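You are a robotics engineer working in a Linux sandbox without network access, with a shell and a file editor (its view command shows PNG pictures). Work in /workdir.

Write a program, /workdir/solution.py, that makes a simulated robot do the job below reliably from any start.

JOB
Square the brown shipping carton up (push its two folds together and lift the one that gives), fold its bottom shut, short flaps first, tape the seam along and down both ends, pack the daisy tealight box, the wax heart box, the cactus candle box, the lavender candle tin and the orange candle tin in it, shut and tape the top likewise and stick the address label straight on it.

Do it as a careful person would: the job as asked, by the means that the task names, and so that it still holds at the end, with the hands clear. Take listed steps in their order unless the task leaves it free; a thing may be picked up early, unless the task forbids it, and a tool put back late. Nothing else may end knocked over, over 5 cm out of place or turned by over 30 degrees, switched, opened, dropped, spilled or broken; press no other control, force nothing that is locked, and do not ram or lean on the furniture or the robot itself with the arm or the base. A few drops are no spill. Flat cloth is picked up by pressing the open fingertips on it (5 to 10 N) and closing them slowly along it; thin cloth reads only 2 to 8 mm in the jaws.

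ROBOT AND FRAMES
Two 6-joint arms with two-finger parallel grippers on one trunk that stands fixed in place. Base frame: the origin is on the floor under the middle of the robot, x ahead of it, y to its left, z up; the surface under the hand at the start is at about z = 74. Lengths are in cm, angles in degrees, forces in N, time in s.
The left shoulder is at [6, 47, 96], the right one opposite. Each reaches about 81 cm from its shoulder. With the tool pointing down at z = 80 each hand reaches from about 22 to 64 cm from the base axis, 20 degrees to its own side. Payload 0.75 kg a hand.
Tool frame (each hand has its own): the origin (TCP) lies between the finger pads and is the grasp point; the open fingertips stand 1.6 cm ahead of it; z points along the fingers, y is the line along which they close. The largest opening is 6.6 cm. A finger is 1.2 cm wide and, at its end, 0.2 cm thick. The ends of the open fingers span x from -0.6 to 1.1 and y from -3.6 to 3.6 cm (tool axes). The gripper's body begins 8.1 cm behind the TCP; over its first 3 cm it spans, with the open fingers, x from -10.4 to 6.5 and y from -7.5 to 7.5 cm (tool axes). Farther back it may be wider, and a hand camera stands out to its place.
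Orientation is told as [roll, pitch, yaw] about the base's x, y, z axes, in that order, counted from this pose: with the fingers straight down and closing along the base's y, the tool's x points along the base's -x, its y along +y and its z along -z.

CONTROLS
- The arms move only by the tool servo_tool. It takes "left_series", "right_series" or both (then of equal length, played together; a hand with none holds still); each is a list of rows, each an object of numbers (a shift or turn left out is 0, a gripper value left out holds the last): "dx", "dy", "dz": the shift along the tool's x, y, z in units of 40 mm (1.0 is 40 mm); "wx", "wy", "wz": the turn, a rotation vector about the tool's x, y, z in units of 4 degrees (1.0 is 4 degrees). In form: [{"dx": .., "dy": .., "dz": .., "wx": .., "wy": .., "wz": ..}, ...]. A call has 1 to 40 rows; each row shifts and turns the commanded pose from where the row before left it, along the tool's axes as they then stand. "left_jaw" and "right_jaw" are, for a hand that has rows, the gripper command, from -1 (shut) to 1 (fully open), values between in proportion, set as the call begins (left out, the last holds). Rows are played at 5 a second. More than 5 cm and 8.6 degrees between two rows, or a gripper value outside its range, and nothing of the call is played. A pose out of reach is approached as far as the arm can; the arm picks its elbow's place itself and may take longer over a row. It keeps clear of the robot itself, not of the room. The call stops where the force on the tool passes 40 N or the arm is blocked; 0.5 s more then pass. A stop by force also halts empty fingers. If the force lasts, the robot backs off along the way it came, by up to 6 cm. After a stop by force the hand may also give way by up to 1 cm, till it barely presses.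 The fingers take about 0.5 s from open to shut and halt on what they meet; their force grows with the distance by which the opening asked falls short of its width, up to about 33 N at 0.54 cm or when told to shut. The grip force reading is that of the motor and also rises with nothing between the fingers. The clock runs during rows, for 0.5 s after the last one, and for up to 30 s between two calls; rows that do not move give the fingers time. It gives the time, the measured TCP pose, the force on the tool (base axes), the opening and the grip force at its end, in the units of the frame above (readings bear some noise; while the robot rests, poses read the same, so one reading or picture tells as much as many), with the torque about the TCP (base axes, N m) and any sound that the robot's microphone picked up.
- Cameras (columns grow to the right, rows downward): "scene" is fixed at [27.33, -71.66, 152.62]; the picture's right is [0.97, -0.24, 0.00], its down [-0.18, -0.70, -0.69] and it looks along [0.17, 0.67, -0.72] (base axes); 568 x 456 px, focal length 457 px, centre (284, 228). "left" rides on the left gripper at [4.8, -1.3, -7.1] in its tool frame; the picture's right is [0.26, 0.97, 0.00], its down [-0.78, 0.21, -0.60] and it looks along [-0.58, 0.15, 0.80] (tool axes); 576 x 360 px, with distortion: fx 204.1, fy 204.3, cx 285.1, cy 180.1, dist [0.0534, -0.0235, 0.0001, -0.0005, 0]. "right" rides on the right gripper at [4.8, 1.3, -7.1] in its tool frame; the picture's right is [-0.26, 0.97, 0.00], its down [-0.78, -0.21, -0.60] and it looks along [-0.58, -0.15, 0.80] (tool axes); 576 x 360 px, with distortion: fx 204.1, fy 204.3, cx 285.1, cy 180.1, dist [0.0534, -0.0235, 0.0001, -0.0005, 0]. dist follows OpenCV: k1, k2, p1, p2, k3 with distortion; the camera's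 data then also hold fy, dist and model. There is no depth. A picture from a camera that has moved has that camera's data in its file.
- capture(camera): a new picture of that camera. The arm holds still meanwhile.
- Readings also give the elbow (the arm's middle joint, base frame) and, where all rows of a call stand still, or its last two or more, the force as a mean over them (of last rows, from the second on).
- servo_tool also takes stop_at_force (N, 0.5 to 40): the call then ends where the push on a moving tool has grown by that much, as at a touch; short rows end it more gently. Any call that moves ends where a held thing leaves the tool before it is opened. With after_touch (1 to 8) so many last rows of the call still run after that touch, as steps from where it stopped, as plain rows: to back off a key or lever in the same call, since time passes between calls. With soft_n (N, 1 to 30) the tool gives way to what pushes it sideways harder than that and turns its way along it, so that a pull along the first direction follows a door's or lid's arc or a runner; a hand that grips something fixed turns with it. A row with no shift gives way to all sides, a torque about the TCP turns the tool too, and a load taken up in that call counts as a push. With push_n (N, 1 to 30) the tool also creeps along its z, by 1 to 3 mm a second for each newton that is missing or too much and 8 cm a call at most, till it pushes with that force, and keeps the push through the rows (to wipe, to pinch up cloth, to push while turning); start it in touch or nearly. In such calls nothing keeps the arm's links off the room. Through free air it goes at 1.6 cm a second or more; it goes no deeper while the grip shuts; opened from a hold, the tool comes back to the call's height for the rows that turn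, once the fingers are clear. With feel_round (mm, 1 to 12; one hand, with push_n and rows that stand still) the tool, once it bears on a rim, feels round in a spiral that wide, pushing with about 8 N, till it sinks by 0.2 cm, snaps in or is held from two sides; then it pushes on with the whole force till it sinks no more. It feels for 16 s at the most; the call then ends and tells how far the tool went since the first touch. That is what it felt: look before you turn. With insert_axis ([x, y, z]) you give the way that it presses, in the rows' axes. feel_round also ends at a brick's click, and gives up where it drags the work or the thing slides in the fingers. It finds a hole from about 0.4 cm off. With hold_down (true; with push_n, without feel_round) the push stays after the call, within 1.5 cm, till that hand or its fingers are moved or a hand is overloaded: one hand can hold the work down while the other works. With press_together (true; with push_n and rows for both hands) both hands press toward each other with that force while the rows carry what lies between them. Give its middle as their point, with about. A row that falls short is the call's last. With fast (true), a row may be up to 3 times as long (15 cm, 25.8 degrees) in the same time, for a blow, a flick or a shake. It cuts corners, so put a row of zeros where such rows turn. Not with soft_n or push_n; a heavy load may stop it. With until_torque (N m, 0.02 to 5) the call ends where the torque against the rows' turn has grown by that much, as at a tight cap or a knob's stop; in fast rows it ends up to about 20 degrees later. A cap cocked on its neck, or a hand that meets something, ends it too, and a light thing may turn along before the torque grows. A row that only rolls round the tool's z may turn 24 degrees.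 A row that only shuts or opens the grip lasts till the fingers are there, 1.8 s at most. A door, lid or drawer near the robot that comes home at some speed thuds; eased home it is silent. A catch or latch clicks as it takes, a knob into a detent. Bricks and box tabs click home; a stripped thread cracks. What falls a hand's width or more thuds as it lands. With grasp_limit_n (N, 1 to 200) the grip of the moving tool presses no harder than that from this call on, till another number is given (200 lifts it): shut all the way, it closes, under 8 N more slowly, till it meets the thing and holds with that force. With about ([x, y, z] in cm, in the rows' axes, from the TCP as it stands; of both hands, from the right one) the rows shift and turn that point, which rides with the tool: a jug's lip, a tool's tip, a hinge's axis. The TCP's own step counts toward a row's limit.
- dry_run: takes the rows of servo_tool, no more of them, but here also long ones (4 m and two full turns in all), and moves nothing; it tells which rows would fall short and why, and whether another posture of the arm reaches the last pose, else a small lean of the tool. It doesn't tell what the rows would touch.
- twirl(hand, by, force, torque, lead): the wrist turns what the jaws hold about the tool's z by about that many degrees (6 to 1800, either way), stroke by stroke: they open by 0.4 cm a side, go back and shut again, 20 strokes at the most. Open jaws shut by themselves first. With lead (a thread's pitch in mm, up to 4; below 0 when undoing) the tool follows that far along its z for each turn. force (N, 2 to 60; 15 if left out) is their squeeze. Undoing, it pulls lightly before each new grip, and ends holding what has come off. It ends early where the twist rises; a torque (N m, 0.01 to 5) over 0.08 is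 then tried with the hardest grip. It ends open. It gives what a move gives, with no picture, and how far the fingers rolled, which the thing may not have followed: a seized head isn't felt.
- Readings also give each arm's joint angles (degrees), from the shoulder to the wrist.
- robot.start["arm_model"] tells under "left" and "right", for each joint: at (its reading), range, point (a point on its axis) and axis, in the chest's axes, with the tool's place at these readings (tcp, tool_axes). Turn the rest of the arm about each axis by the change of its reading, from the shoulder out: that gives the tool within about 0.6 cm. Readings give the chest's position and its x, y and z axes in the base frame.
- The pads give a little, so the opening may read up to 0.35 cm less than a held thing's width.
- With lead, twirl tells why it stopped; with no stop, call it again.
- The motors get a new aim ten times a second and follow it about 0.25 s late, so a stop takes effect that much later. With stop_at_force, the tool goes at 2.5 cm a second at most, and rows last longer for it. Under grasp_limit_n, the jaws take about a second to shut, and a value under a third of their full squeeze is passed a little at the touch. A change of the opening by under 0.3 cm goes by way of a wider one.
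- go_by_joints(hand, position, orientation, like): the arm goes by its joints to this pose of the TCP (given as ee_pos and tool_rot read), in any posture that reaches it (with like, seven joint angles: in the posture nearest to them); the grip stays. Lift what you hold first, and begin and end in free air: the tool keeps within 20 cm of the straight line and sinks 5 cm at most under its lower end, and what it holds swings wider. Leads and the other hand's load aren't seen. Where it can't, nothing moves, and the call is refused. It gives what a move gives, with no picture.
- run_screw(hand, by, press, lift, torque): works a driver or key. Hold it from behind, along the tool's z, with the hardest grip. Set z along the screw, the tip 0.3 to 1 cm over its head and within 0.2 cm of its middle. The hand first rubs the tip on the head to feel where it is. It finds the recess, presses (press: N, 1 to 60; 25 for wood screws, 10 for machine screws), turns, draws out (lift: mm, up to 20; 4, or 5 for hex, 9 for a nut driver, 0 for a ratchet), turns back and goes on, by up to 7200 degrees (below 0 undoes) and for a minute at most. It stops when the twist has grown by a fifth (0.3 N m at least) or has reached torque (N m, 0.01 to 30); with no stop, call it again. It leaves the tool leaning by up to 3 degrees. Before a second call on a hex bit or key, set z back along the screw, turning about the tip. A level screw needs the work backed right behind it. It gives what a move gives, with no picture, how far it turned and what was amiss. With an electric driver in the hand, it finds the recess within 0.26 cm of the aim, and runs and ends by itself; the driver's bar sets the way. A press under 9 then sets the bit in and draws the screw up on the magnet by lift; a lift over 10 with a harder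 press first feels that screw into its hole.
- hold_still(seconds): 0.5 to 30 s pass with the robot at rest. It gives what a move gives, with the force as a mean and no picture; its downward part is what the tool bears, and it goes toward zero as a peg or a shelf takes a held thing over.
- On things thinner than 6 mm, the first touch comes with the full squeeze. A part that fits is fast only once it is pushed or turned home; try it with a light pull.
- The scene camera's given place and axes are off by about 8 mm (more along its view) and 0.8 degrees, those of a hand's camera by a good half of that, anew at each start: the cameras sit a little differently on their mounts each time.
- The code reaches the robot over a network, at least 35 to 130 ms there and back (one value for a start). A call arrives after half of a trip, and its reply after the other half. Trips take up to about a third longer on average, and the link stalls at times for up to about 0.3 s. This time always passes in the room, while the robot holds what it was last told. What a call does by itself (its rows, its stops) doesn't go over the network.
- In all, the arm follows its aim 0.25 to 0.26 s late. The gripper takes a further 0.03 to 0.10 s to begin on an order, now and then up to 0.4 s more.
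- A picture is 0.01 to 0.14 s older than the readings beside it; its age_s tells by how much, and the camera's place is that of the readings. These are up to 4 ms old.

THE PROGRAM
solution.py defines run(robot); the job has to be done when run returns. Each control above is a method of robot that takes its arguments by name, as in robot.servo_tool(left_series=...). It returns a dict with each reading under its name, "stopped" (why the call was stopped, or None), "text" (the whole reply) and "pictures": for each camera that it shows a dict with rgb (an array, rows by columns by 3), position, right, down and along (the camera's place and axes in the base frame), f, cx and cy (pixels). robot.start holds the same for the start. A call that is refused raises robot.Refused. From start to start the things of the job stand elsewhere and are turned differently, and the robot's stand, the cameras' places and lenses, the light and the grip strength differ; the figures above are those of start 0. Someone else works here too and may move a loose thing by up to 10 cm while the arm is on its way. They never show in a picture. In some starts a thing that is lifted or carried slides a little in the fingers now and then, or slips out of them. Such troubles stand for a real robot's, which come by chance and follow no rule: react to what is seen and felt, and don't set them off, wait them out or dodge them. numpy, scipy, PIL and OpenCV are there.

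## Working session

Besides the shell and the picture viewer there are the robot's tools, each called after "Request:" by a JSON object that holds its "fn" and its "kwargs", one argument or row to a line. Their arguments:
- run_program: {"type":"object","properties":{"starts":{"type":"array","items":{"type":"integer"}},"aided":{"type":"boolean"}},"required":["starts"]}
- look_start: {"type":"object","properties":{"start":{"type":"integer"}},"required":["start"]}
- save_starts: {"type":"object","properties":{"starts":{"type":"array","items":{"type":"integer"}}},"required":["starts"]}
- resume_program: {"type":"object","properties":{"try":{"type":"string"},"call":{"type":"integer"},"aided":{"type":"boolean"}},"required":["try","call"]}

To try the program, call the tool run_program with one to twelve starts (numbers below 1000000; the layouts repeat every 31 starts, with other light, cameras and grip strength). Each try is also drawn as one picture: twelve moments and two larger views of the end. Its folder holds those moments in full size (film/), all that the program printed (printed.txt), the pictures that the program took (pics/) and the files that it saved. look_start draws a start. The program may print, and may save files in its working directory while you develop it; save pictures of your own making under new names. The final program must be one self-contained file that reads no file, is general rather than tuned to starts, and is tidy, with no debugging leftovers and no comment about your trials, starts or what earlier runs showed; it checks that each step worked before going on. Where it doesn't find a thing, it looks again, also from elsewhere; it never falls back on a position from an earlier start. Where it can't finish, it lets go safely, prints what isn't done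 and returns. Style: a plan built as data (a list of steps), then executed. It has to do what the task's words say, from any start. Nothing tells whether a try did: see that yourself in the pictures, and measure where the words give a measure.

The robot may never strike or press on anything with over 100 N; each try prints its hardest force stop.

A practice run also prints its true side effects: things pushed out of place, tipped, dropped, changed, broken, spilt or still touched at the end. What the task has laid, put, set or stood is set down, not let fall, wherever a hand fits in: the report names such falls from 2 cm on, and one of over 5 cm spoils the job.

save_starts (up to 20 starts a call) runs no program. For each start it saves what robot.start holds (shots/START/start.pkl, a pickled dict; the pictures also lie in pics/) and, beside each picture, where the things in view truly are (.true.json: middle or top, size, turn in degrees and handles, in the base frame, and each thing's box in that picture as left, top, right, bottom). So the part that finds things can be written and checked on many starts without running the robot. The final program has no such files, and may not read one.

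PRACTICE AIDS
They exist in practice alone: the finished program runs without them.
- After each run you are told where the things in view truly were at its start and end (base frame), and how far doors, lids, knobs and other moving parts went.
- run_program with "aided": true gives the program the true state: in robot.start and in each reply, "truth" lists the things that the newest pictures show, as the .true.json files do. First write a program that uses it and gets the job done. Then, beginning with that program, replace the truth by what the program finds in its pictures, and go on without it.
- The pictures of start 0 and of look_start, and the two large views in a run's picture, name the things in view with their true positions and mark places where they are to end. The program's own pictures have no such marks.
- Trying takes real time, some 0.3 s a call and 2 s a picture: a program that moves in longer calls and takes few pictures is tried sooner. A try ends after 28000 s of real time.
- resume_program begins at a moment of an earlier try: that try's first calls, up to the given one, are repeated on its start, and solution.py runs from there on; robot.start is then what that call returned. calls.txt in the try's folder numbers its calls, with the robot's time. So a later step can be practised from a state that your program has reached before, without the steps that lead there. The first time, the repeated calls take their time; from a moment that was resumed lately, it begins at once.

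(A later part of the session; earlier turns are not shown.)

```bash
cd /workdir; cat src/g_carton.py
```

```text
# ---------------------------------------------------------------------------------------------------------------------
# Handling the carton
# ---------------------------------------------------------------------------------------------------------------------

WORKING_PLACE, PACKING_PLACE = (-17, 129), (-21, 105)  # y and yaw
OVERFOLD = 131


class Squaring:
    """How the hands open the lying carton.

    A flat carton only buckles open if the fold that stays down is stopped at its very bottom. So the shut left hand
    stands on the table a little way off that fold, and the open right hand pushes the carton up to it by the other.
    """

    def __init__(self, job, carton, clutter):
        self.left, self.right, self.carton = job.left, job.right, carton
        corner = carton.pose(HALF_WIDTH * sin(carton.skew) - HALF_LENGTH + 1, 0, 0)
        self.ground = level(*corner[:2], TABLE, carton.pose.yaw)
        self.along, self.first = self.ground.R[:, 0], 90 - carton.skew
        self.keys, self.attitudes, self.ease = (min(self.first, 89), 90, 110, OVERFOLD), {}, AMPLE
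        slanted = [axes_along(-sin(lean) * self.along - cos(lean) * Z, side * self.along)
                   for lean in range(24, 46, 3) for side in SIDES]
        upright = astride(self.ground.R[:, 1], Z, (0,))
        for arm, options, opening in ((job.left, np.array(slanted), SHUT), (job.right, upright, WIDE)):
            stages = [Stage(self.place(arm, folds[arm], options), options, clutter + shape.blocks())
                      for shape, folds in map(self.opened, self.keys)]
            self.attitudes[arm], ease = choose_attitudes(arm, stages, opening)
            self.ease = min(self.ease, ease + 0.9 * (arm is job.left))
        for poses in (self.hands(self.first, -2), self.hands(OVERFOLD, 1.6)):
            self.ease = min(self.ease, *(arm.comfort(*arm.solve(pose.p, pose.R)) for arm, pose in poses.items()))
        landing = self.hands(self.first, -2)[job.right]
        hull = job.right.hull(job.right.solve(landing.p[None], landing.R)[0], job.right.hand_balls(WIDE))
        self.ease = min(self.ease, gap_to([block for block in clutter if block is not TABLE_TOP], *hull)[0] + 0.2)

    def opened(self, angle):
        """The carton opened to an angle, and the places at its folds where the hands bear on it."""
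        base = self.ground @ Pose(R=turn(Y, -max(angle - 90, 0)))
        middle = vec(HALF_LENGTH - HALF_WIDTH * cos(angle), 0, CARD + HALF_WIDTH * sin(angle))
        folds = {self.left: base(2 * HALF_LENGTH, 0, 0),
                 self.right: base(2 * HALF_WIDTH * vec(-cos(angle), 0, sin(angle))) - 0.5 * Z}
        return self.carton.at(base @ Pose(middle, turn(X, -90)), skew=90 - angle), folds

    def place(self, arm, fold, axes):
        return np.where(Z, touching(fold, Z, axes), touching(fold, -arm.sign * self.along, axes))

    def hands(self, angle, squeeze, lift=0.0, slack=0.0):
        """The tools' poses: the right one squeezing toward the left one, and that one standing off by some slack."""
        folds = self.opened(angle)[1]
        folds[self.right] += squeeze * unit(folds[self.left] - folds[self.right])
        folds[self.left] += slack * self.along
        axes = {arm: attitude_at(angle, self.keys, self.attitudes[arm]) for arm in folds}
        return {arm: Pose(self.place(arm, folds[arm] + lift * Z, axes[arm]), axes[arm]) for arm in folds}

    def pressing(self, angle, force, weight, squeeze=0.0):
        """The left hand bears on the table with some weight; its arm is braced only where it is soft, at its waist."""
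        poses = self.hands(angle, squeeze)
        sideways = unit(np.cross(Z, poses[self.left].p - self.left.shoulder))
        return {self.left: Press(poses[self.left], -force * (self.along @ sideways) * sideways - weight * Z),
                self.right: Press(poses[self.right], force * self.along)}

    def buckle(self, body, weight):
        """Push the folds of the flat carton together and lift the right one; tells whether the carton has opened."""
        first = self.first
        body.together(self.pressing(first, 0, weight, -2))
        body.together(*(self.pressing(angle, 13, weight) for angle in (first, first + 10)), speed=2, dwell=2.4)
        body.together(*(self.pressing(angle, 9, weight) for angle in (first + 18, 28, 36)), speed=2)
        log('   popped', weight, *(body.lag(a).round(1) for a in body.arms))
        return (body.lag(self.left) - body.lag(self.right)) @ self.along < 1.2


def room_for_squaring(carton):
    """The space that the flat carton takes, and the left hand at its fold."""
    middle = level(*carton.pose.p, carton.pose.yaw)
    return [Block(middle, (22.3, 14.3, 9)), Block(middle @ Pose((21, 0, 0)), (6, 3.5, 9))]


def squaring_place(job):
    """The flat carton at the nearest place where both hands can work its folds, with few goods in the way."""
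    carton, best = job.carton, (np.inf, job.carton)
    fixed = job.obstacles(carton, TABLE_TOP, *job.goods)
    moves = lattice((0, -3, -6, -9), (-6, -3, 0, 3, 6, 9, 12), (-16, -8, 0, 8, 16, 24))
    efforts = np.linalg.norm(moves * (1, 1, 0.3), axis=1) / 10 + 0.6 * moves.any(1)
    for move, effort in zip(moves[efforts.argsort()], np.sort(efforts)):
        shifted = carton.at(nudged(carton.pose, move))
        effort += 0.7 * sum(gap_to(room_for_squaring(shifted), marks_on(good.blocks()), 0) < 0 for good in job.goods)
        effort += max(job.edge + 10 - shifted.pose.p[0], 0) + 9 * move.any() * (gap_to(fixed, marks_on(shifted.blocks()), 1) < 0)
        if effort < best[0]:
            effort += 4 * max(0.55 - Squaring(job, shifted, fixed + [TABLE_TOP]).ease, 0)
            best = min(best, (effort, shifted), key=lambda option: option[0])
    log('   squaring place', round(best[0], 1), (best[1].pose.p - carton.pose.p)[:2], round(best[1].pose.yaw - carton.pose.yaw))
    return best[1]


def slide_flat_carton(job):
    """If the flat carton lies awkwardly, draw it over the table with the fingertips of both hands."""
    body = job.body
    for _ in range(3):
        job.survey_carton()
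        if not job.carton.flat:
            return
        way = [level(*carton.pose.p[:2], TABLE + 1, carton.pose.yaw) for carton in (job.carton, squaring_place(job))]
        if np.allclose(way[0](X), way[1](X)):
            return
        paths = {}
        for arm, along in ((job.left, 16), (job.right, -7)):
            options = ATTITUDES[ATTITUDES[:, 2, 2] < -0.4]
            slant = options[:, 2, 2] + 4 * options[:, 2, 0] ** 2
            spots = [pose(along, 0, 0) for pose in way]
            stages = [Stage(touching(spot, Z, options), options, job.obstacles(), slant) for spot in spots]
            (first, last), e = choose_attitudes(arm, stages, SHUT)
            log('   slide', round(e, 1))
            body.travel(arm, touch(spots[0] + 3 * Z, Z, first).pose, job.obstacles(), SHUT)
            drawn = touch(spots[1], Z, last, 7)
            paths[arm] = [touch(spots[0], Z, first), touch(spots[0], Z, first, 7),
                          Press(drawn.pose, drawn.force + 3 * unit(spots[1] - spots[0] + 1e-6)), drawn.pose,
                          drawn.pose.shifted(4 * Z)]
        job.confirm_carton()
        body.stroke(paths, speed=3)
        job.carton = job.carton.at(way[1] @ way[0].inverse() @ job.carton.pose)
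        dbg(job, 'slid')
    job.survey_carton()


def square_up(job):
    """Push the two folds together and lift the right one; then fold on past square, so that the creases take a set."""
    if job.carton.standing or abs(job.carton.skew) < 15:
        return
    body, work = job.body, Squaring(job, job.carton, job.obstacles(job.carton))
    first, hands = work.first, work.hands
    log('   ease', round(work.ease, 2))
    for arm, opening in ((job.left, 0), (job.right, WIDE)):
        body.travel(arm, hands(first, -2, 5)[arm], job.obstacles(), opening)
    job.confirm_carton()
    body.together(hands(first, -2, 0.3), work.pressing(first, 0, 4, -2), speed=3.5)
    if job.carton.flat:
        job.carton = work.opened(36)[0]
        if not any(work.buckle(body, weight) for weight in (6, 10, 13)):
            raise Trouble("the carton has stayed flat")
        first = 40
    body.together(*(hands(angle, 1.6) for angle in np.linspace(first, OVERFOLD, 22)), dwell=8)
    dbg(job, 'over')
    body.together(*(hands(angle, 1) for angle in np.linspace(OVERFOLD, 90, 10)), hands(84, -1, 0.5, 1), hands(84, -2, 5, 2))
    job.carton = work.opened(84)[0]
    job.survey_carton()
    if abs(job.carton.skew) > 22:
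        raise Trouble("the carton has not stayed open")


def place_for(job, y, yaw):
    """A pose for the carton within reach of both hands, far enough from the table's edge."""
    farther = max(job.edge - 31, 0)
    return level(40 + farther, y, TABLE, yaw - 0.7 * farther)


def way_of(carton, goal, roll, hold, clutter):
    """The carton, squared, at the key moments of being lifted, rolled about its x, carried and set down at a goal."""
    start = replace(carton, skew=0.0).resting()
    swing = wrap(goal.yaw - start.pose.yaw)
    end = start.at(Pose(goal.p, turn(Z, swing) @ start.pose.R @ turn(X, roll))).resting()
    aloft = []
    for share in np.linspace(0, 1, 3 + abs(roll) // 18):
        advance = min(share * (1 + abs(roll) // 180), 1)
        spot = start.pose(hold) + advance * (end.pose(hold) - start.pose(hold))
        axes = turn(Z, swing * advance) @ start.pose.R @ turn(X, roll * share)
        for gap in (2.5, 4.5, 6.5, 9) if roll else (0.3,):
            key = start.at(Pose(spot - axes @ hold, axes)).resting(gap)
            if gap_to(clutter, marks_on(key.blocks()), 0) > 1:
                break
        aloft.append(key)
    heights = vec(*(key.pose(hold)[2] for key in aloft))
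    arch = np.minimum(np.maximum.accumulate(heights), np.maximum.accumulate(heights[::-1])[::-1])
    return [carton, *(key.at(key.pose.shifted(rise * Z)) for key, rise in zip(aloft, arch - heights)), end]


class WallHold:
    """How a hand bears on its end wall while the carton is carried. Fingers that lean far over would slip."""

    def __init__(self, arm, way, hold, clutter, opening, options):
        self.arm, self.hold, self.opening = arm, hold, opening
        keys = (way[0], *way, way[-1])
        self.poses = [key.pose for key in keys]
        self.standoff, stages = 1.8 + 3 * abs(sin(way[0].skew)), []
        for index, key in enumerate(keys):
            point, normal = self.spot(index)
            attitudes = options(key.pose.R)
            lean = np.degrees(np.arccos(np.minimum(-attitudes[..., 2] @ normal, 1)))
            stages.append(Stage(touching(point, normal, attitudes), attitudes, clutter + replace(key, skew=0.0).blocks(),
                                (np.maximum(lean - 20, 0) / 10) ** 2))
        self.attitudes, ease = choose_attitudes(arm, stages, opening)
        squareness = min(arm.sign * axes[:, 2] @ pose.R[:, 0] for axes, pose in zip(self.attitudes, self.poses))
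        self.merit = min(ease, 1.1) + 5 * squareness
        self.e = round(float(ease), 1), round(float(np.degrees(np.arccos(squareness))))

    def spot(self, index):
        """Where the fingertips are at a moment of the way, and the wall's normal. They begin and end clear of it."""
        pose, gap = self.poses[index], self.standoff * (index in (0, len(self.poses) - 1))
        return pose(self.hold - self.arm.sign * (END + gap) * X), -self.arm.sign * pose.R[:, 0]

    def waypoint(self, index, force=0.0):
        return touch(*self.spot(index), self.attitudes[index], force)


def carry(job, goal, rolls=(0,), hold=vec(0, 0, 1.5), force=7.0):
    """Carry the carton between the hands to a goal, rolling it on the way by the handiest of the given angles.

    The open right hand steers one end wall with both fingertips; the shut left one is the pivot at the other.
    """
    body, left, right, clutter = job.body, job.left, job.right, job.obstacles(job.carton)
    options = []
    for way in (way_of(job.carton, goal, roll, hold, clutter) for roll in rolls):
        for line in turn(X, (0, -20, 20, -40, 40))[..., 1]:
            options.append((way, WallHold(right, way, hold, clutter, WIDE,
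                                          lambda axes: astride(axes @ line, -axes[:, 0], range(-40, 41, 5)))))
    way, steering = max(options, key=lambda option: option[1].merit)
    pivot = WallHold(left, way, hold, clutter, SHUT, lambda axes: ATTITUDES[ATTITUDES[..., 2] @ axes[:, 0] < -cos(42)])
    log('   carry', goal.p[:2], [o[1].e for o in options], steering.e, pivot.e)

    def hands(index, push=0.0):
        return {grip.arm: grip.waypoint(index, push) for grip in (steering, pivot)}

    def spread():
        return (body.lag(left) - body.lag(right)) @ unit(left.pose.p - right.pose.p)

    for grip in (steering, pivot):
        body.travel(grip.arm, grip.waypoint(0).pose, job.obstacles(), grip.opening)
    job.confirm_carton()
    body.together(hands(1), hands(1, force), speed=2.5)
    dbg(job, 'held')
    holding = spread()
    for part in np.array_split(np.arange(2, len(way) + 1), len(way) // 4):
        body.together(*(hands(index, force) for index in part), speed=7)
        log('   spread', round(spread() - holding, 2)) if abs(spread() - holding) > 0.4 else None
        if spread() < holding - 0.9:
            raise Trouble("the carton has slipped from between the hands")
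    job.carton = way[-1]
    dbg(job, 'down')
    body.together(hands(len(way)), hands(len(way) + 1), speed=2.5)
    if job.carton.pose.R[2, 2] < 0:
        job.carton = Carton(job.carton.pose @ Pose(R=turn(X, 180)), 0.0, STRAIGHT, CLOSED)


def bring_to(job, place):
    """See that the carton stands square at its place, and push it there if it does not."""
    goal = place_for(job, *place)
    for attempt in range(4):
        job.survey_carton()
        if not job.carton.standing:
            raise Trouble("the carton has fallen on its side")
        if (np.linalg.norm((job.carton.pose.p - goal.p)[:2]) < 1.3 and abs(job.carton.pose.yaw - goal.yaw) < 3
                and abs(job.carton.skew) < 7 + 4 * attempt):
            return
        carry(job, goal, force=7.0 if job.goods[0] in job.wanted else 10.0)
    raise Trouble("the carton does not stay in its place")


def stand_bottom_up(job):
    if not job.carton.standing:
        carry(job, place_for(job, *WORKING_PLACE), (90,), vec(0, 0, 0))
    bring_to(job, WORKING_PLACE)


def turn_upright(job):
    if job.carton.lower != CLOSED:
        carry(job, place_for(job, *PACKING_PLACE), (180, -180), vec(0, 0, -1.5))
    bring_to(job, WORKING_PLACE)


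class FlapPair:
    """Two opposite flaps, pushed by both hands at once so that the light carton stays where it is."""

    def __init__(self, job, hands, course, along=0.0, standoff=2.2):
        """hands: for each arm, (flap, opening). course: the flaps' angles with the distances from the crease."""
        self.job, self.hands, self.along, self.standoff = job, hands, along, standoff
        self.angles, self.radii = np.array(course, float).T
        self.way = np.sign(self.angles[-1] - self.angles[0])
        self.keys = np.linspace(self.angles[0], self.angles[-1], 6)
        self.ease = -np.inf
        for slant in (0, 20, -20, 40):
            plans = {arm: self.plan(arm, slant) for arm in hands}
            log('   flaps', slant, [round(float(p[1]), 1) for p in plans.values()])
            if (ease := min(ease for _, ease in plans.values())) > self.ease + 0.1:
                self.ease, self.attitudes = ease, {arm: attitudes for arm, (attitudes, _) in plans.items()}
            if self.ease > 0.3:
                break

    def plan(self, arm, slant):
        """A hand's attitudes, first clear of its flap and then on it. A slanting plane keeps the hands apart."""
        job, (flap, opening) = self.job, self.hands[arm]
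        wall = job.carton.wall(flap).R
        between = [Block(Pose(job.carton.pose(self.along, 0, z), turn(Z, slant) @ wall), (half, 22, 22))
                   for z, half in ((30, 0), (36, 0.9))]
        options = ATTITUDES if opening == SHUT else astride(wall[:, 1], Z, range(-90, 91, 5))
        stages = []
        for angle, gap in [(self.keys[0], self.standoff), *((key, 0) for key in self.keys)]:
            point, normal = self.spot(flap, angle)
            obstacles = job.obstacles(job.carton) + self.carton_at(angle).blocks() + between
            grazing = np.maximum(options[..., 2] @ normal + sin(24 if self.way > 0 else 8), 0)
            stages.append(Stage(touching(point + gap * normal, normal, options), options, obstacles, 40 * grazing))
        return choose_attitudes(arm, stages, opening)

    def carton_at(self, angle):
        moved = [flap for flap, _ in self.hands.values()]
        carton = self.job.carton
        return replace(carton, upper=tuple(angle if i in moved else carton.upper[i] for i in range(4)))

    def spot(self, flap, angle):
        """Where a hand pushes on a flap, and the normal there. A flap that hangs outward is raised by its edge."""
        frame = self.carton_at(angle).flap(flap)
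        if self.way > 0 > angle:
            frame = frame @ Pose((0, 0, FLAP), turn(Y, angle)) @ Pose((0, 0, -FLAP))
        radius = np.interp(self.way * angle, self.way * self.angles, self.radii)
        point = frame(self.way * CARD / 2, 0, radius) + self.along * self.job.carton.pose.R[:, 0]
        return point, self.way * frame.R[:, 0]

    def waypoint(self, arm, angle, force=0.0):
        axes = attitude_at(self.way * angle, self.way * self.keys, self.attitudes[arm][1:])
        return touch(*self.spot(self.hands[arm][0], angle), axes, force)

    def reached(self, arm):
        """The angle to which a hand has pushed its flap."""
        hinge = self.carton_at(0).flap(self.hands[arm][0])
        x, _, z = hinge.local(self.job.body.tool(arm)(lattice((-0.35, 0.85), (0,), (FINGERTIP,)))).T
        return self.way * (self.way * atan2(-x, z) + atan2(CARD / 2, np.hypot(x, z))).max()

    def approach(self):
        for arm, (flap, opening) in self.hands.items():
            point, normal = self.spot(flap, self.angles[0])
            ready = touch(point + self.standoff * normal, normal, self.attitudes[arm][0])
            self.job.body.travel(arm, ready.pose, self.job.obstacles(), opening)
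        self.job.confirm_carton()

    def push(self, angles, force=0.0, **options):
        paths = {arm: [self.waypoint(arm, angle, force) for angle in angles] for arm in self.hands}
        self.job.body.stroke(paths, **options)


def fold_short_flaps(job, deepest):
    """Fold the short flaps well into the carton, so that they stay about level when they are let go."""
    body = job.body
    pair = FlapPair(job, {job.left: (0, WIDE), job.right: (1, WIDE)}, [(0, 7), (45, 6.5), (90, 5.5), (deepest, 3.8)])
    pair.approach()
    pair.push(np.linspace(0, deepest, 20))
    for force in (3, 6, 9):
        if short := [arm for arm in body.arms if pair.reached(arm) < deepest - 2]:
            body.stroke({arm: [pair.waypoint(arm, deepest, force)] for arm in short})
    body.wait(7)
    reached = [pair.reached(arm) for arm in body.arms]
    dbg(job, f'short over {pair.ease:.1f} {np.round(reached)}')
    pair.push(np.linspace(deepest, 65, 7))
    body.together({arm: arm.pose @ Pose((0, 0, -7)) for arm in body.arms})
    job.carton = replace(pair.carton_at(SET * deepest), skew=0.0)
    if min(reached) < 130:
        raise Trouble("a short flap has not gone far enough down")


def fold_long_flaps(job):
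    """Fold the long flaps shut, and leave the left hand holding both down with a finger on either side of the seam."""
    bring_to(job, WORKING_PLACE)
    body, left, right, pose = job.body, job.left, job.right, job.carton.pose
    first = min(*job.carton.upper[2:], -3)
    pair = FlapPair(job, {left: (3, SHUT), right: (2, WIDE)}, [(first, 6.5), (5, 7.3), (40, 7.3), (90, 6.3)], along=4)
    pair.approach()
    pair.push(np.linspace(first, 45, 12), force=3)
    for force in (6, 10, None):  # the flaps may have to ride up over the corners of the short ones
        angle = np.mean([pair.reached(arm) for arm in body.arms])
        dbg(job, f'long before {force}: {angle:.0f}', False)
        if angle > 33:
            break
        if force is None:
            raise Trouble("the long flaps jam on the short ones")
        pair.push([angle + 10], force, dwell=1.6)
    pair.push(np.linspace(50, 88, 7), force=2)
    pair.push([90], force=4)
    dbg(job, 'long shut')
    job.carton = replace(job.carton, upper=CLOSED)
    if max(body.lag(arm)[2] for arm in body.arms) > 1.2:
        raise Trouble("the long flaps do not lie flat")
    options = np.concatenate([astride(pose.R @ turn(Z, slant)[:, 1], Z) for slant in range(-40, 41, 10)])
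    spot = pose(7.5, 0, TOP)
    ease, q = body.ease(left, touching(spot + 1.5 * Z, Z, options), options, job.obstacles(), WIDE)
    axes = options[(np.minimum(ease, 1) - np.abs(q - left.q).max(1) / 150).argmax()]
    log('   straddle', round(pair.ease, 1), ease.max().round(1), angle_between(axes, left.pose.R).round())
    body.move(left, touch(pose(7, -2.5, TOP + 0.8), Z, axes), touch(pose(7.5, -1.4, TOP + 0.8), Z, axes), speed=3.5)
    body.set_jaws(left, WIDE)
    body.move(left, touch(spot + 0.6 * Z, Z, axes), touch(spot, Z, axes, 10), speed=2)
    body.move(right, right.pose @ Pose((0, 0, -7)))
    body.anchor(right)
    dbg(job, 'straddled')


def open_wide(job):
    """Bend the long top flaps outward, to make room for the hand."""
    course = [(angle, 6.2) for angle in (0, -30, -60, -90)]
    pair = FlapPair(job, {job.left: (3, SHUT), job.right: (2, SHUT)}, course, along=3, standoff=1.4)
    log('   splay', round(pair.ease, 1))
    pair.approach()
    pair.push(np.linspace(0, -90, 10), dwell=4)
    dbg(job, 'splayed')
    job.body.together({arm: arm.pose.shifted(9 * Z - 2 * arm.pose.R[:, 2]) for arm in job.body.arms})
    job.carton = pair.carton_at(-52)
    bring_to(job, PACKING_PLACE)
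    if max(job.carton.upper[2:]) > -35:
        raise Trouble("the long flaps have sprung back up")
```

```bash
cd /workdir; cat src/f_job.py; for s in 38 41 45 46 44; do echo "## $s"; awk '/next 11:/{f=1} f{print} /next 13:/{exit}' runs/079_start$s/log.txt | cut -c1-200 | head -22; done
```

```text
# ---------------------------------------------------------------------------------------------------------------------
# What the robot knows of the job, and how it keeps that up to date
# ---------------------------------------------------------------------------------------------------------------------

FREE_DEPTH = 39.0  # of the table, in front of the leaflet and the supplies
REST_POSTURES = lattice(range(0, 81, 10), (-28,), (112,), (0,), (70,), (0,))


class Job:
    def __init__(self, robot):
        self.body = Body(robot)
        self.left, self.right = self.body.arms
        self.scene = Eye("scene")
        self.eyes = {arm: Eye(arm.name, arm) for arm in self.body.arms}
        self.lookout = vec(*robot.start["pictures"]["scene"]["position"])
        self.edge = find_table_edge(View(self.scene, robot.start["pictures"]["scene"], robot.start))
        self.carton = None
        self.gun, self.feeder, self.label, self.goods = tape_gun(), label_feeder(), address_label(), goods()
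        self.wanted = [self.feeder, *self.goods]  # the things that are still to be fetched
        self.held = {}   # for each hand, the thing that it holds
        self.homes = {}  # for each thing that has been picked up, the tool's way down to where it was
        self.unexplored = []  # where the things that have not been found yet may stand
        self.calibrated = False

    def obstacles(self, *without):
        leaflet = Pose((self.edge + FREE_DEPTH, -17, TABLE), turn(Y, 30)) @ Pose((10, 0, 20))
        fixtures = [TABLE_TOP, PLATFORM, Block(leaflet, (10, 28, 22)),
                    Block(Pose((self.edge + FREE_DEPTH + 14, -85, TABLE)), (15, 21, 22)),
                    Block(Pose((50, -95, TABLE)), (30, 22, 6)), *self.unexplored]
        without = (None, *without, *self.held.values())
        things = [thing for thing in (self.carton, *self.standing()) if thing not in without]
        return [block for block in fixtures if block not in without] + [b for thing in things for b in thing.blocks()]

    def table_spots(self):
        return lattice(np.arange(self.edge + 1, self.edge + FREE_DEPTH + 14, 1.4), np.arange(-70, 36, 1.4), (TABLE,))

    def look(self, *arms, scene=True):
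        eyes = [self.scene] * scene + [self.eyes[arm] for arm in arms]
        return [View(eye, self.body.robot.capture(camera=eye.name)["pictures"][eye.name], self.body.reading)
                for eye in eyes]

    def shadow(self, arm, q, target):
        """For a stack of joint angles, the share of a target's surroundings that the arm hides from the scene camera."""
        centres, radii = arm.hull(q, arm.hand_balls(WIDE))
        rays = unit(target + lattice(*[(-12, 0, 12)] * 2, (-4, 8)) - self.lookout)
        offsets = centres - self.lookout
        aside = (offsets ** 2).sum(-1, keepdims=True) - (offsets @ rays.T) ** 2
        return (aside < (radii[:, None] + 1) ** 2).any(1).mean(1)

    def rest(self, *arms):
        """Fold arms away, out of the scene camera's sight of the work."""
        for arm in arms:
            cost = self.shadow(arm, REST_POSTURES, vec(self.edge + 18, -12, TABLE + 4)) + REST_POSTURES[:, 0] / 1000
            if np.abs(REST_POSTURES[cost.argmin()] - arm.q).max() > 5:
                self.body.travel(arm, REST_POSTURES[cost.argmin()], self.obstacles())

    def outlooks(self, arm, target, distance):
        """Joint angles, and tool attitudes, from which the hand's camera sees a target past its fingers."""
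        attitudes = ATTITUDES[ATTITUDES[:, 2, 2] < -0.45][::3]
        q, stretch = arm.solve(target - attitudes @ vec(0.28 * (10 - distance), 0, distance), attitudes)
        kept = np.flatnonzero(arm.comfort(q, stretch) > 1)
        if len(kept):
            kept = kept[self.body.clearance(arm, q[kept], self.obstacles(), WIDE) > 4]
        return q[kept], attitudes[kept]

    def face(self, arm, target, distance=20, swerve=0, side=Z):
        """Turn a hand's camera on a target: from a side of it, and about swerve degrees off the present direction."""
        for farther in (0, 6, 14, 25):
            q, attitudes = self.outlooks(arm, target, distance + farther)
            if len(q):
                cost = (np.abs(angle_between(attitudes, arm.pose.R) - swerve) / 200 + attitudes[..., 2] @ side
                        + np.abs(q - arm.q).max(1) / 600 + self.shadow(arm, q, target))
                self.body.travel(arm, q[cost.argmin()], self.obstacles())
                if arm.opening != WIDE and not len(arm.load):
                    self.body.set_jaws(arm, WIDE)
                return

    def standing(self):
        return [thing for thing in (self.gun, self.feeder, *self.goods) if thing.pose]

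    def screened(self, views, thing):
        """The views, knowing that the other things may hide this one."""
        screens = [block for other in (self.carton, *self.standing()) if other is not thing for block in other.blocks()]
        return [view.past(screens) for view in views]

    def is_gone(self, thing, views):
        """Whether one of the views shows that a thing is not where it is thought to be."""
        blocks, paint = thing.parts[0]
        return any(view.votes(paint, thing.pose(core_of(blocks))).mean() < -0.6 for view in self.screened(views, thing))

    def confirm(self, thing, arm):
        """A last look with a hand that is about to take a thing."""
        if self.is_gone(thing, self.look(arm, scene=False)):
            raise Trouble(f"the {thing.name} has been moved")

    def find(self, thing, views):
        """Bring the pose of a thing up to date; where the views do not show it, look again from elsewhere."""
        last = thing.pose
        spots = self.table_spots() + thing.height * Z
        spots = spots[gap_to(self.obstacles(TABLE_TOP, thing, *self.unexplored), spots[:, None], 0) > 0.5]
        spots[self.carton.surrounds(spots)] += FLOOR * Z
        sweep = [last.p] * 2 if last else []
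        sweep += [vec(self.edge + ahead, y, TABLE) for y in ((-55, -30) if thing is self.gun else (15, -10))
                  for ahead in (12, 30)]
        for attempt, target in enumerate([*sweep, None]):
            near = np.linalg.norm(spots - last.p, axis=1) < 14 if last and attempt < 2 else slice(None)
            if pose := find_thing(self.screened(views, thing), thing, spots[near]):
                thing.pose = pose
                return
            if target is not None:
                arm = self.left if target[1] > -5 and thing is not self.gun else self.right
                self.face(arm, target, swerve=50)
                views = self.look(arm)
        raise Trouble(f"the {thing.name} is not to be seen")

    def survey_carton(self):
        """Step back from the carton and measure it with all cameras."""
        for swerve in (0, 50, 50):
            for arm in self.body.arms:
                self.face(arm, self.carton.pose(-4 * arm.sign, 0, 0), 26, swerve)
            views = self.look(*self.body.arms)
            if carton := find_carton(views, self.carton):
                self.carton = carton
                return views
        raise Trouble("the carton is not to be seen in the shape that it should have")

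    def confirm_carton(self):
        """A last look, with the hands about to touch, to see that the carton is still in its place."""
        views = self.look(*self.body.arms)
        expected, carton = self.carton.pose, find_carton(views, self.carton)
        if not carton:
            raise Trouble("the carton is not to be seen")
        if np.linalg.norm(carton.pose.p - expected.p) > 1.2 or angle_between(carton.pose.R, expected.R) > 5:
            self.carton = carton
            raise Trouble("the carton has been moved")


def spot_flat_carton(job):
    """Find the flat carton, its bottom flaps toward the robot, with the scene camera."""
    flat = Carton(Pose(R=turn(X, -90)), skew=88)
    views = job.look()
    spots = job.table_spots()[::2] + (flat.resting().pose.p[2] - TABLE) * Z
    rough = search(views, [(flat.blocks(), CARD_BROWN)], spots, range(48, 133, 6))
    job.carton, matched = calibrate([job.scene], views, flat.at(rough @ flat.pose))
    if matched < 0.6:
        raise Trouble("the flat carton is not to be seen")
    return views


def learn_arms(job):
    """Picture the flat carton from many sides with each hand, and learn from that where hands and cameras truly are."""
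    job.rest(job.right, job.left)
    views, seen_at = spot_flat_carton(job), job.carton.pose
    job.unexplored = [Block(level(*seen_at(side * 57, 0, 0)[:2], TABLE, seen_at.yaw), (40, 60, 7.6)) for side in SIDES]
    for arm in job.body.arms:
        options = [job.outlooks(arm, seen_at(along, 0, 0), distance) for along in (-8, 8) for distance in (15, 24)]
        q, attitudes = (np.concatenate(column) for column in zip(*options))
        chosen = [np.abs(q[:, 5]).argmin()]
        while len(chosen) < 7:
            chosen.append(np.min([angle_between(attitudes, attitudes[index]) + 0.3 * np.abs(q - q[index])[:, :5].sum(1)
                                  for index in chosen], 0).argmax())
        while chosen:
            chosen.sort(key=lambda index: np.abs(q[index] - arm.q).max())
            job.body.travel(arm, q[chosen.pop(0)], job.obstacles(), WIDE)
            views += job.look(arm, scene=False)
        job.rest(arm)
    spot_flat_carton(job)
    if np.linalg.norm(job.carton.pose(12, 0, 0) - seen_at(12, 0, 0)) > 0.6:
        raise Trouble("the carton has been moved")
    job.carton, matched = calibrate([job.scene, *job.eyes.values()], views, job.carton)
    job.edge = find_table_edge(views[0])
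    for arm in job.body.arms:
        job.body.anchor(arm)
    log('   cal', round(matched, 2), job.edge, *(np.r_[a.zero_error, a.base_error].round(1) for a in job.body.arms))
    if matched < 0.75:
        raise Trouble("the pictures of the carton do not agree")
    job.calibrated = True


def survey_table(job):
    """Find the tape gun, the label feeder and the goods."""
    job.face(job.right, vec(job.edge + 20, -52, TABLE))
    job.find(job.gun, job.look(job.right))
    job.rest(job.right)
    views = job.look()
    for ahead in (14, 30) if job.wanted else ():
        job.face(job.left, vec(job.edge + ahead, 14, TABLE), 22, swerve=40)
        views += job.look(job.left, scene=False)
    for thing in job.wanted:
        job.find(thing, views)
    job.unexplored = []


## 38
== mark 217 t=471.8 cpu=26 next 11: turn the carton upright
   carry [ 40. -21.] [(-0.1, 40), (-0.8, 40), (-0.1, 35), (-0.1, 35), (-1.4, 40), (-0.1, 35), (-0.6, 30), (-0.1, 35), (-0.1, 35), (-1.9, 40)] (-0.1, 35) (0.7, 38)
   carton 0 [ 40.8 -16.4] 131 0 [90. 90. 89. 89.] 0.07 0.89
#224 held d=[0.3 0.  0.2] dyaw=1 tilt 90 lW 88 rW 88 B:90,90,90,90 T:0,-0,1,? lag [ 0.2  0.1 -0.2] [0.1 0.2 0.4]
#228 down d=[-0.  -1.1  0.2] dyaw=-3 tilt 90 lW 88 rW 88 B:90,90,90,90 T:0,-0,1,-0 lag [-0.1 -0.1 -0. ] [0.2 0.3 0.3]
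   carton 0 [ 41.  -20.4] 100 0 [-0. -1.  2.  1.] 0.05 0.86
   carry [ 40. -17.] [(0.8, 35), (-0.8, 30), (1.0, 35), (-0.9, 40), (-3.3, 40)] (1.0, 35) (1.3, 37)
   carton 0 [ 41.  -20.4] 100 0 [-1. -1.  1.  0.] 0.07 0.77
#242 held d=[ 0.5 -0.1 -0. ] dyaw=1 tilt 90 lW 88 rW 88 B:90,90,90,90 T:0,-0,1,-0 lag [ 0.1  0.  -0.3] [0.  0.2 0.2]
#244 down d=[-0.1 -0.4 -0. ] dyaw=-1 tilt 90 lW 88 rW 88 B:90,90,90,90 T:0,-0,1,? lag [ 0.6  0.2 -0.2] [ 0.  -0.   0.1]
   carton 0 [ 40.3 -17.2] 128 0 [0. 4. 1. 2.] 0.05 0.81
   state d=[ 0.6 -0.1 -0. ] dyaw=1 tilt 90 lW 88 rW 88 B:90,?,?,? T:0,-0,1,-0
== mark 251 t=539.1 cpu=33 next 12: open the top wide
   flaps 0 [-0.1, 0.0]
   flaps 20 [0.6, 0.2]
   flaps -20 [-1.9, -0.0]
   flaps 40 [1.0, 1.2]
   splay 1.0
   carton 0 [ 40.5 -16.7] 130 0 [ 1.  3. -2.  3.] 0.12 0.82
#258 !!TROUBLE a move ended early: stopped in row 17 (right hand) open_wide/push/stroke/play  d=[-2.9  2.4 -0. ] dyaw=-44 tilt 90 lW 88 rW 88 B:90,90,90,90 T:-3,-10,-7,-3
   carton 0 [ 43.6 -15.2] 112 0 [-6.  5. -1.  6.] 0.1 0.24
   carton 15 [ 39.  -14.3] 80 0 [ 2. -2.  4. -1.] 0.07 0.83
## 41
== mark 192 t=441.3 cpu=22 next 11: turn the carton upright
   carry [ 40. -21.] [(0.2, 30), (0.0, 40), (-0.6, 35), (-0.3, 25), (-2.2, 40), (0.7, 30), (-0.7, 25), (-0.7, 35), (-0.2, 30), (-2.2, 40)] (0.7, 30) (1.4, 40)
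   carton 0 [ 40.8 -16.8] 132 0 [90. 90. 90. 89.] 0.08 0.67
   carton 15 [ 42.2 -13.7] 165 0 [90. 90. 90. 89.] 0.08 0.31
#199 held d=[-0.  -0.3  0.2] dyaw=1 tilt 90 lW 88 rW 88 B:91,91,90,90 T:0,-0,?,? lag [-0.2 -0.2 -0.1] [ 0.2 -0.1  0.5]
#203 down d=[-0.4  8.3 -4.7] dyaw=-1 tilt 3 lW 88 rW 88 B:90,90,90,? T:0,-0,?,? lag [ 0.8 -0.3  1.6] [ 0.3 -0.6 -0.1]
   carton 0 [ 43.3 -20.2] 104 0 [10. -2.  2. -3.] 0.07 0.68
   carton 15 [ 43.3 -20.2] 104 0 [10. -3.  3. -3.] 0.07 0.61
   carry [ 40. -17.] [(0.7, 35), (-0.1, 35), (0.5, 35), (-1.6, 35), (-3.9, 40)] (0.7, 35) (1.2, 37)
   carton 0 [ 43.6 -19.8] 104 0 [14.  2.  1.  0.] 0.13 0.53
   carton 15 [ 43.5 -19.8] 103 0 [14.  1.  1. -0.] 0.11 0.54
#216 !!TROUBLE the carton is not to be seen turn_upright/bring_to/carry/confirm_carton  d=[ 0.1 -5.3 -5. ] dyaw=0 tilt 0 lW 88 rW 88 B:90,90,90,? T:0,-0,1,?
   carton 0 [ 43.3 -20.3] 103 0 [10. -3.  2. -4.] 0.08 0.53
   carton 15 [ 43.3 -20.3] 103 0 [10. -3.  2. -4.] 0.08 0.53
   carton 0 [ 43.3 -20.3] 103 0 [10. -1.  5. -3.] 0.07 0.67
   carton 15 [ 43.3 -20.3] 103 0 [10. -1.  5. -3.] 0.07 0.67
   find tape g [ 41.7 -49.9] 15 [0.07 0.06 0.36] 1.0 0.97
   find label  [60.7 17.6] 0 [0.04 0.03 0.44] 0.74 1.0
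   find daisy  [45.3 26.8] 91 [0.08 0.12 1.39] 0.98 1.0
   find wax he [38.8 31.7] 79 [0.1  0.12 2.14] 0.57 1.0
   find cactus [32.5 14.6] 4 [0.09 0.09 2.65] 0.59 0.89
   find lavend [41.5 15.9] 0 [0.04 0.05 0.  ] 1.0 1.0
## 45
== mark 185 t=423.9 cpu=21 next 11: turn the carton upright
   carry [ 40. -21.] [(0.3, 40), (-0.4, 40), (-0.1, 25), (-0.3, 25), (-1.2, 25), (1.4, 20), (-0.6, 25), (-0.1, 25), (-0.4, 40), (-1.2, 20)] (1.4, 20) (1.4, 39)
   carton 0 [ 40.  -16.7] 131 0 [90. 90. 89. 89.] 0.07 0.89
#192 held d=[0.  0.1 0.2] dyaw=0 tilt 90 lW 88 rW 88 B:91,94,90,90 T:0,-0,?,0 lag [ 0.1 -0.1 -0. ] [0.  0.1 0.3]
#196 down d=[-0.3 -1.1  1.8] dyaw=-3 tilt 96 lW 88 rW 88 B:90,91,90,90 T:0,-0,?,? lag [-0.1 -0.1  0.1] [0.1 0.2 0.1]
   carton 0 [ 41.  -20.5] 101 0 [ 0. -4.  0.  2.] 0.06 0.81
   carry [ 40. -17.] [(0.6, 35), (-0.5, 40), (0.7, 35), (-0.2, 40), (-3.6, 20)] (0.7, 35) (1.2, 37)
   carton 0 [ 41.  -20.5] 101 0 [-0. -1.  0.  2.] 0.09 0.89
#210 held d=[ 0.2 -0.2 -0. ] dyaw=1 tilt 90 lW 88 rW 88 B:90,90,90,90 T:0,-0,1,? lag [-0.1 -0.1 -0.1] [ 0.  -0.   0.2]
#212 down d=[-0.1 -0.1 -0. ] dyaw=-1 tilt 90 lW 88 rW 88 B:90,90,90,90 T:0,-0,1,0 lag [ 0.2  0.  -0.1] [-0.2 -0.2  0.1]
   carton 0 [ 39.6 -17.2] 131 0 [ 2. -0.  1.  1.] 0.07 0.77
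   state d=[-0.6 -0.3 -0. ] dyaw=-2 tilt 90 lW 88 rW 88 B:90,90,?,? T:0,-0,1,0
== mark 219 t=494.8 cpu=28 next 12: open the top wide
   flaps 0 [0.1, -0.5]
   flaps 20 [0.8, -0.1]
   flaps -20 [-1.9, 1.0]
   flaps 40 [0.6, 1.1]
   splay 0.6
   carton 0 [ 39.8 -16.6] 129 0 [ 4.  0.  1. -0.] 0.12 0.74
#227 splayed d=[-5.8  6.6 -0. ] dyaw=-53 tilt 90 lW 88 rW 88 B:90,90,?,90 T:-69,-27,-1,-2 lag [-0.1 -0.2  0.3] [0.1 0.2 0.2]
   carton 0 [ 40.5 -17.8] 133 0 [  4.   0. -52. -52.] 0.19 0.14
   carton 15 [ 31.9 -18.2] 112 0 [  2.  -0. -52. -51.] 0.27 0.16
## 46
== mark 186 t=413.2 cpu=25 next 11: turn the carton upright
   carry [ 40. -21.] [(-0.0, 35), (-0.7, 40), (0.1, 30), (-0.2, 35), (-0.9, 40), (0.0, 35), (-0.6, 30), (-0.1, 30), (-0.7, 35), (-0.9, 40)] (0.1, 30) (1.3, 39)
   carton 0 [ 39.6 -17.3] 131 0 [90. 90. 88. 89.] 0.07 0.88
#193 held d=[-0.2  0.3  0. ] dyaw=0 tilt 90 lW 89 rW 89 B:91,91,90,90 T:0,-0,?,1 lag [-0.1 -0.1 -0.4] [0.1 0.1 0.3]
#197 down d=[-0.5 -8.3 12. ] dyaw=-14 tilt 180 lW 89 rW 89 B:90,90,?,90 T:0,-0,?,1 lag [0.5 0.2 0.4] [0.2 0.1 0.7]
   carton 0 [ 36.1 -21.6] 92 0 [ 4.  9. -7. -1.] 0.07 0.59
   carton 15 [ 36.1 -21.6] 92 0 [ 4.  9. -7. -1.] 0.07 0.59
   carry [ 40. -17.] [(0.7, 35), (-0.7, 40), (0.7, 35), (0.1, 25), (-3.6, 20)] (0.7, 35) (1.2, 37)
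   carton 0 [ 35.3 -20.9] 91 0 [ 8.  6. -2. -1.] 0.1 0.68
   carton 15 [ 35.3 -20.9] 91 0 [ 8.  6. -2. -1.] 0.1 0.68
#211 held d=[-0.4  4.9 12.4] dyaw=-1 tilt 180 lW 89 rW 89 B:?,90,?,? T:0,3,1,1 lag [ 0.3 -0.1  0. ] [ 0.   0.  -0.2]
#213 down d=[-0.1  5.2 12.5] dyaw=1 tilt 179 lW 89 rW 89 B:?,90,90,90 T:0,4,1,1 lag [ 0.1 -0.1  0.1] [ 0.1  0.  -0.1]
   carton 0 [ 40.  -17.6] 133 0 [ 5.  9. -2. -1.] 0.05 0.65
   carton 15 [ 40.  -17.6] 133 0 [ 6.  9. -2. -1.] 0.05 0.65
   carry [ 40. -17.] [(1.2, 30), (1.0, 30), (-0.3, 40), (0.6, 25), (-4.9, 25)] (1.2, 30) (0.0, 31)
   carton 0 [ 39.9 -17.6] 133 0 [ 7. 10. -2. -0.] 0.08 0.73
#228 held d=[-0.2  4.7 12.4] dyaw=-3 tilt 180 lW 89 rW 89 B:90,?,90,90 T:0,1,?,1 lag [-0.1 -0.2 -0. ] [0.3 0.1 0.6]
#230 down d=[-0.5  4.7 12.6] dyaw=-2 tilt 179 lW 89 rW 89 B:?,?,90,90 T:0,1,1,1 lag [-0.2 -0.3  0.4] [0.3 0.1 0.4]
   carton 0 [ 40.  -17.4] 130 0 [ 5.  9. -2.  1.] 0.06 0.62
   carton 15 [ 40.  -17.4] 130 0 [ 5.  9. -2.  1.] 0.06 0.62
   state d=[-0.2  4.8 12.3] dyaw=-2 tilt 180 lW 89 rW 89 B:?,90,90,90 T:0,1,1,1
== mark 237 t=524.0 cpu=37 next 12: open the top wide
## 44
== mark 188 t=433.3 cpu=23 next 11: turn the carton upright
   carry [ 40. -21.] [(0.1, 25), (0.7, 35), (-0.1, 25), (-0.3, 25), (-1.4, 30), (1.5, 20), (-0.7, 25), (0.0, 30), (0.8, 35), (-1.5, 25)] (1.5, 20) (1.4, 38)
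   carton 0 [ 40.4 -16.4] 128 0 [90. 90. 89. 89.] 0.07 0.93
#195 held d=[ 0.1 -0.1  0.2] dyaw=-0 tilt 90 lW 88 rW 88 B:92,94,90,90 T:0,0,?,-1 lag [ 0.1 -0.2 -0.1] [0.2 0.1 0.5]
#199 down d=[ 0.  -1.  -0.1] dyaw=-2 tilt 88 lW 88 rW 88 B:90,90,90,? T:0,0,1,-1 lag [ 0.2 -0.1  0.1] [0.2 0.1 0.3]
   carton 0 [ 40.9 -21.1] 103 0 [-1.  2. -2.  2.] 0.07 0.86
   carry [ 40. -17.] [(0.7, 35), (-0.9, 30), (0.5, 35), (-0.6, 35), (-3.9, 35)] (0.7, 35) (1.3, 38)
   carton 0 [ 40.8 -20.9] 101 0 [-3.  2. -1.  2.] 0.08 0.87
#213 held d=[ 0.3 -0.1 -0. ] dyaw=-0 tilt 90 lW 88 rW 88 B:90,90,90,90 T:0,0,1,-1 lag [ 0.  -0.1 -0.1] [0.  0.1 0.4]
#215 down d=[ 0.  -0.2  0.2] dyaw=-1 tilt 90 lW 88 rW 88 B:90,90,90,90 T:0,0,1,? lag [0.3 0.1 0.2] [-0.   0.1  0.2]
   carton 0 [ 40.  -17.2] 129 0 [-1.  3. -2.  3.] 0.09 0.8
   state d=[ 0.2 -0.2 -0. ] dyaw=-0 tilt 90 lW 88 rW 88 B:90,90,?,? T:0,0,1,-1
== mark 222 t=500.1 cpu=30 next 12: open the top wide
   flaps 0 [0.0, -0.1]
   flaps 20 [0.7, 0.4]
   splay 0.4
   carton 0 [ 39.7 -16.7] 130 0 [ 0.  3. -3.  1.] 0.12 0.87
#231 splayed d=[ 0.   0.5 -0. ] dyaw=-3 tilt 90 lW 88 B:?,?,90,90 T:0,0,-82,-89 lag [-0.4 -0.6  0.9] [0.1 0.1 0.2]
   carton 0 [ 39.1 -17.4] 128 0 [  1.  -0. -51. -49.] 0.06 0.89
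   carry [ 40. -21.] [(0.8, 35), (-0.8, 35), (0.9, 30), (-0.5, 35), (-2.5, 25)] (0.9, 30) (1.1, 37)
   carton 0 [ 39.5 -17.3] 129 0 [ -1.   1. -50. -45.] 0.08 0.72
#247 held d=[ 0.  -0.3 -0. ] dyaw=-1 tilt 90 lW 88 rW 88 B:90,90,90,90 T:0,0,?,? lag [ 0.1 -0.1  0.2] [-0.4 -0.1 -0.5]
```

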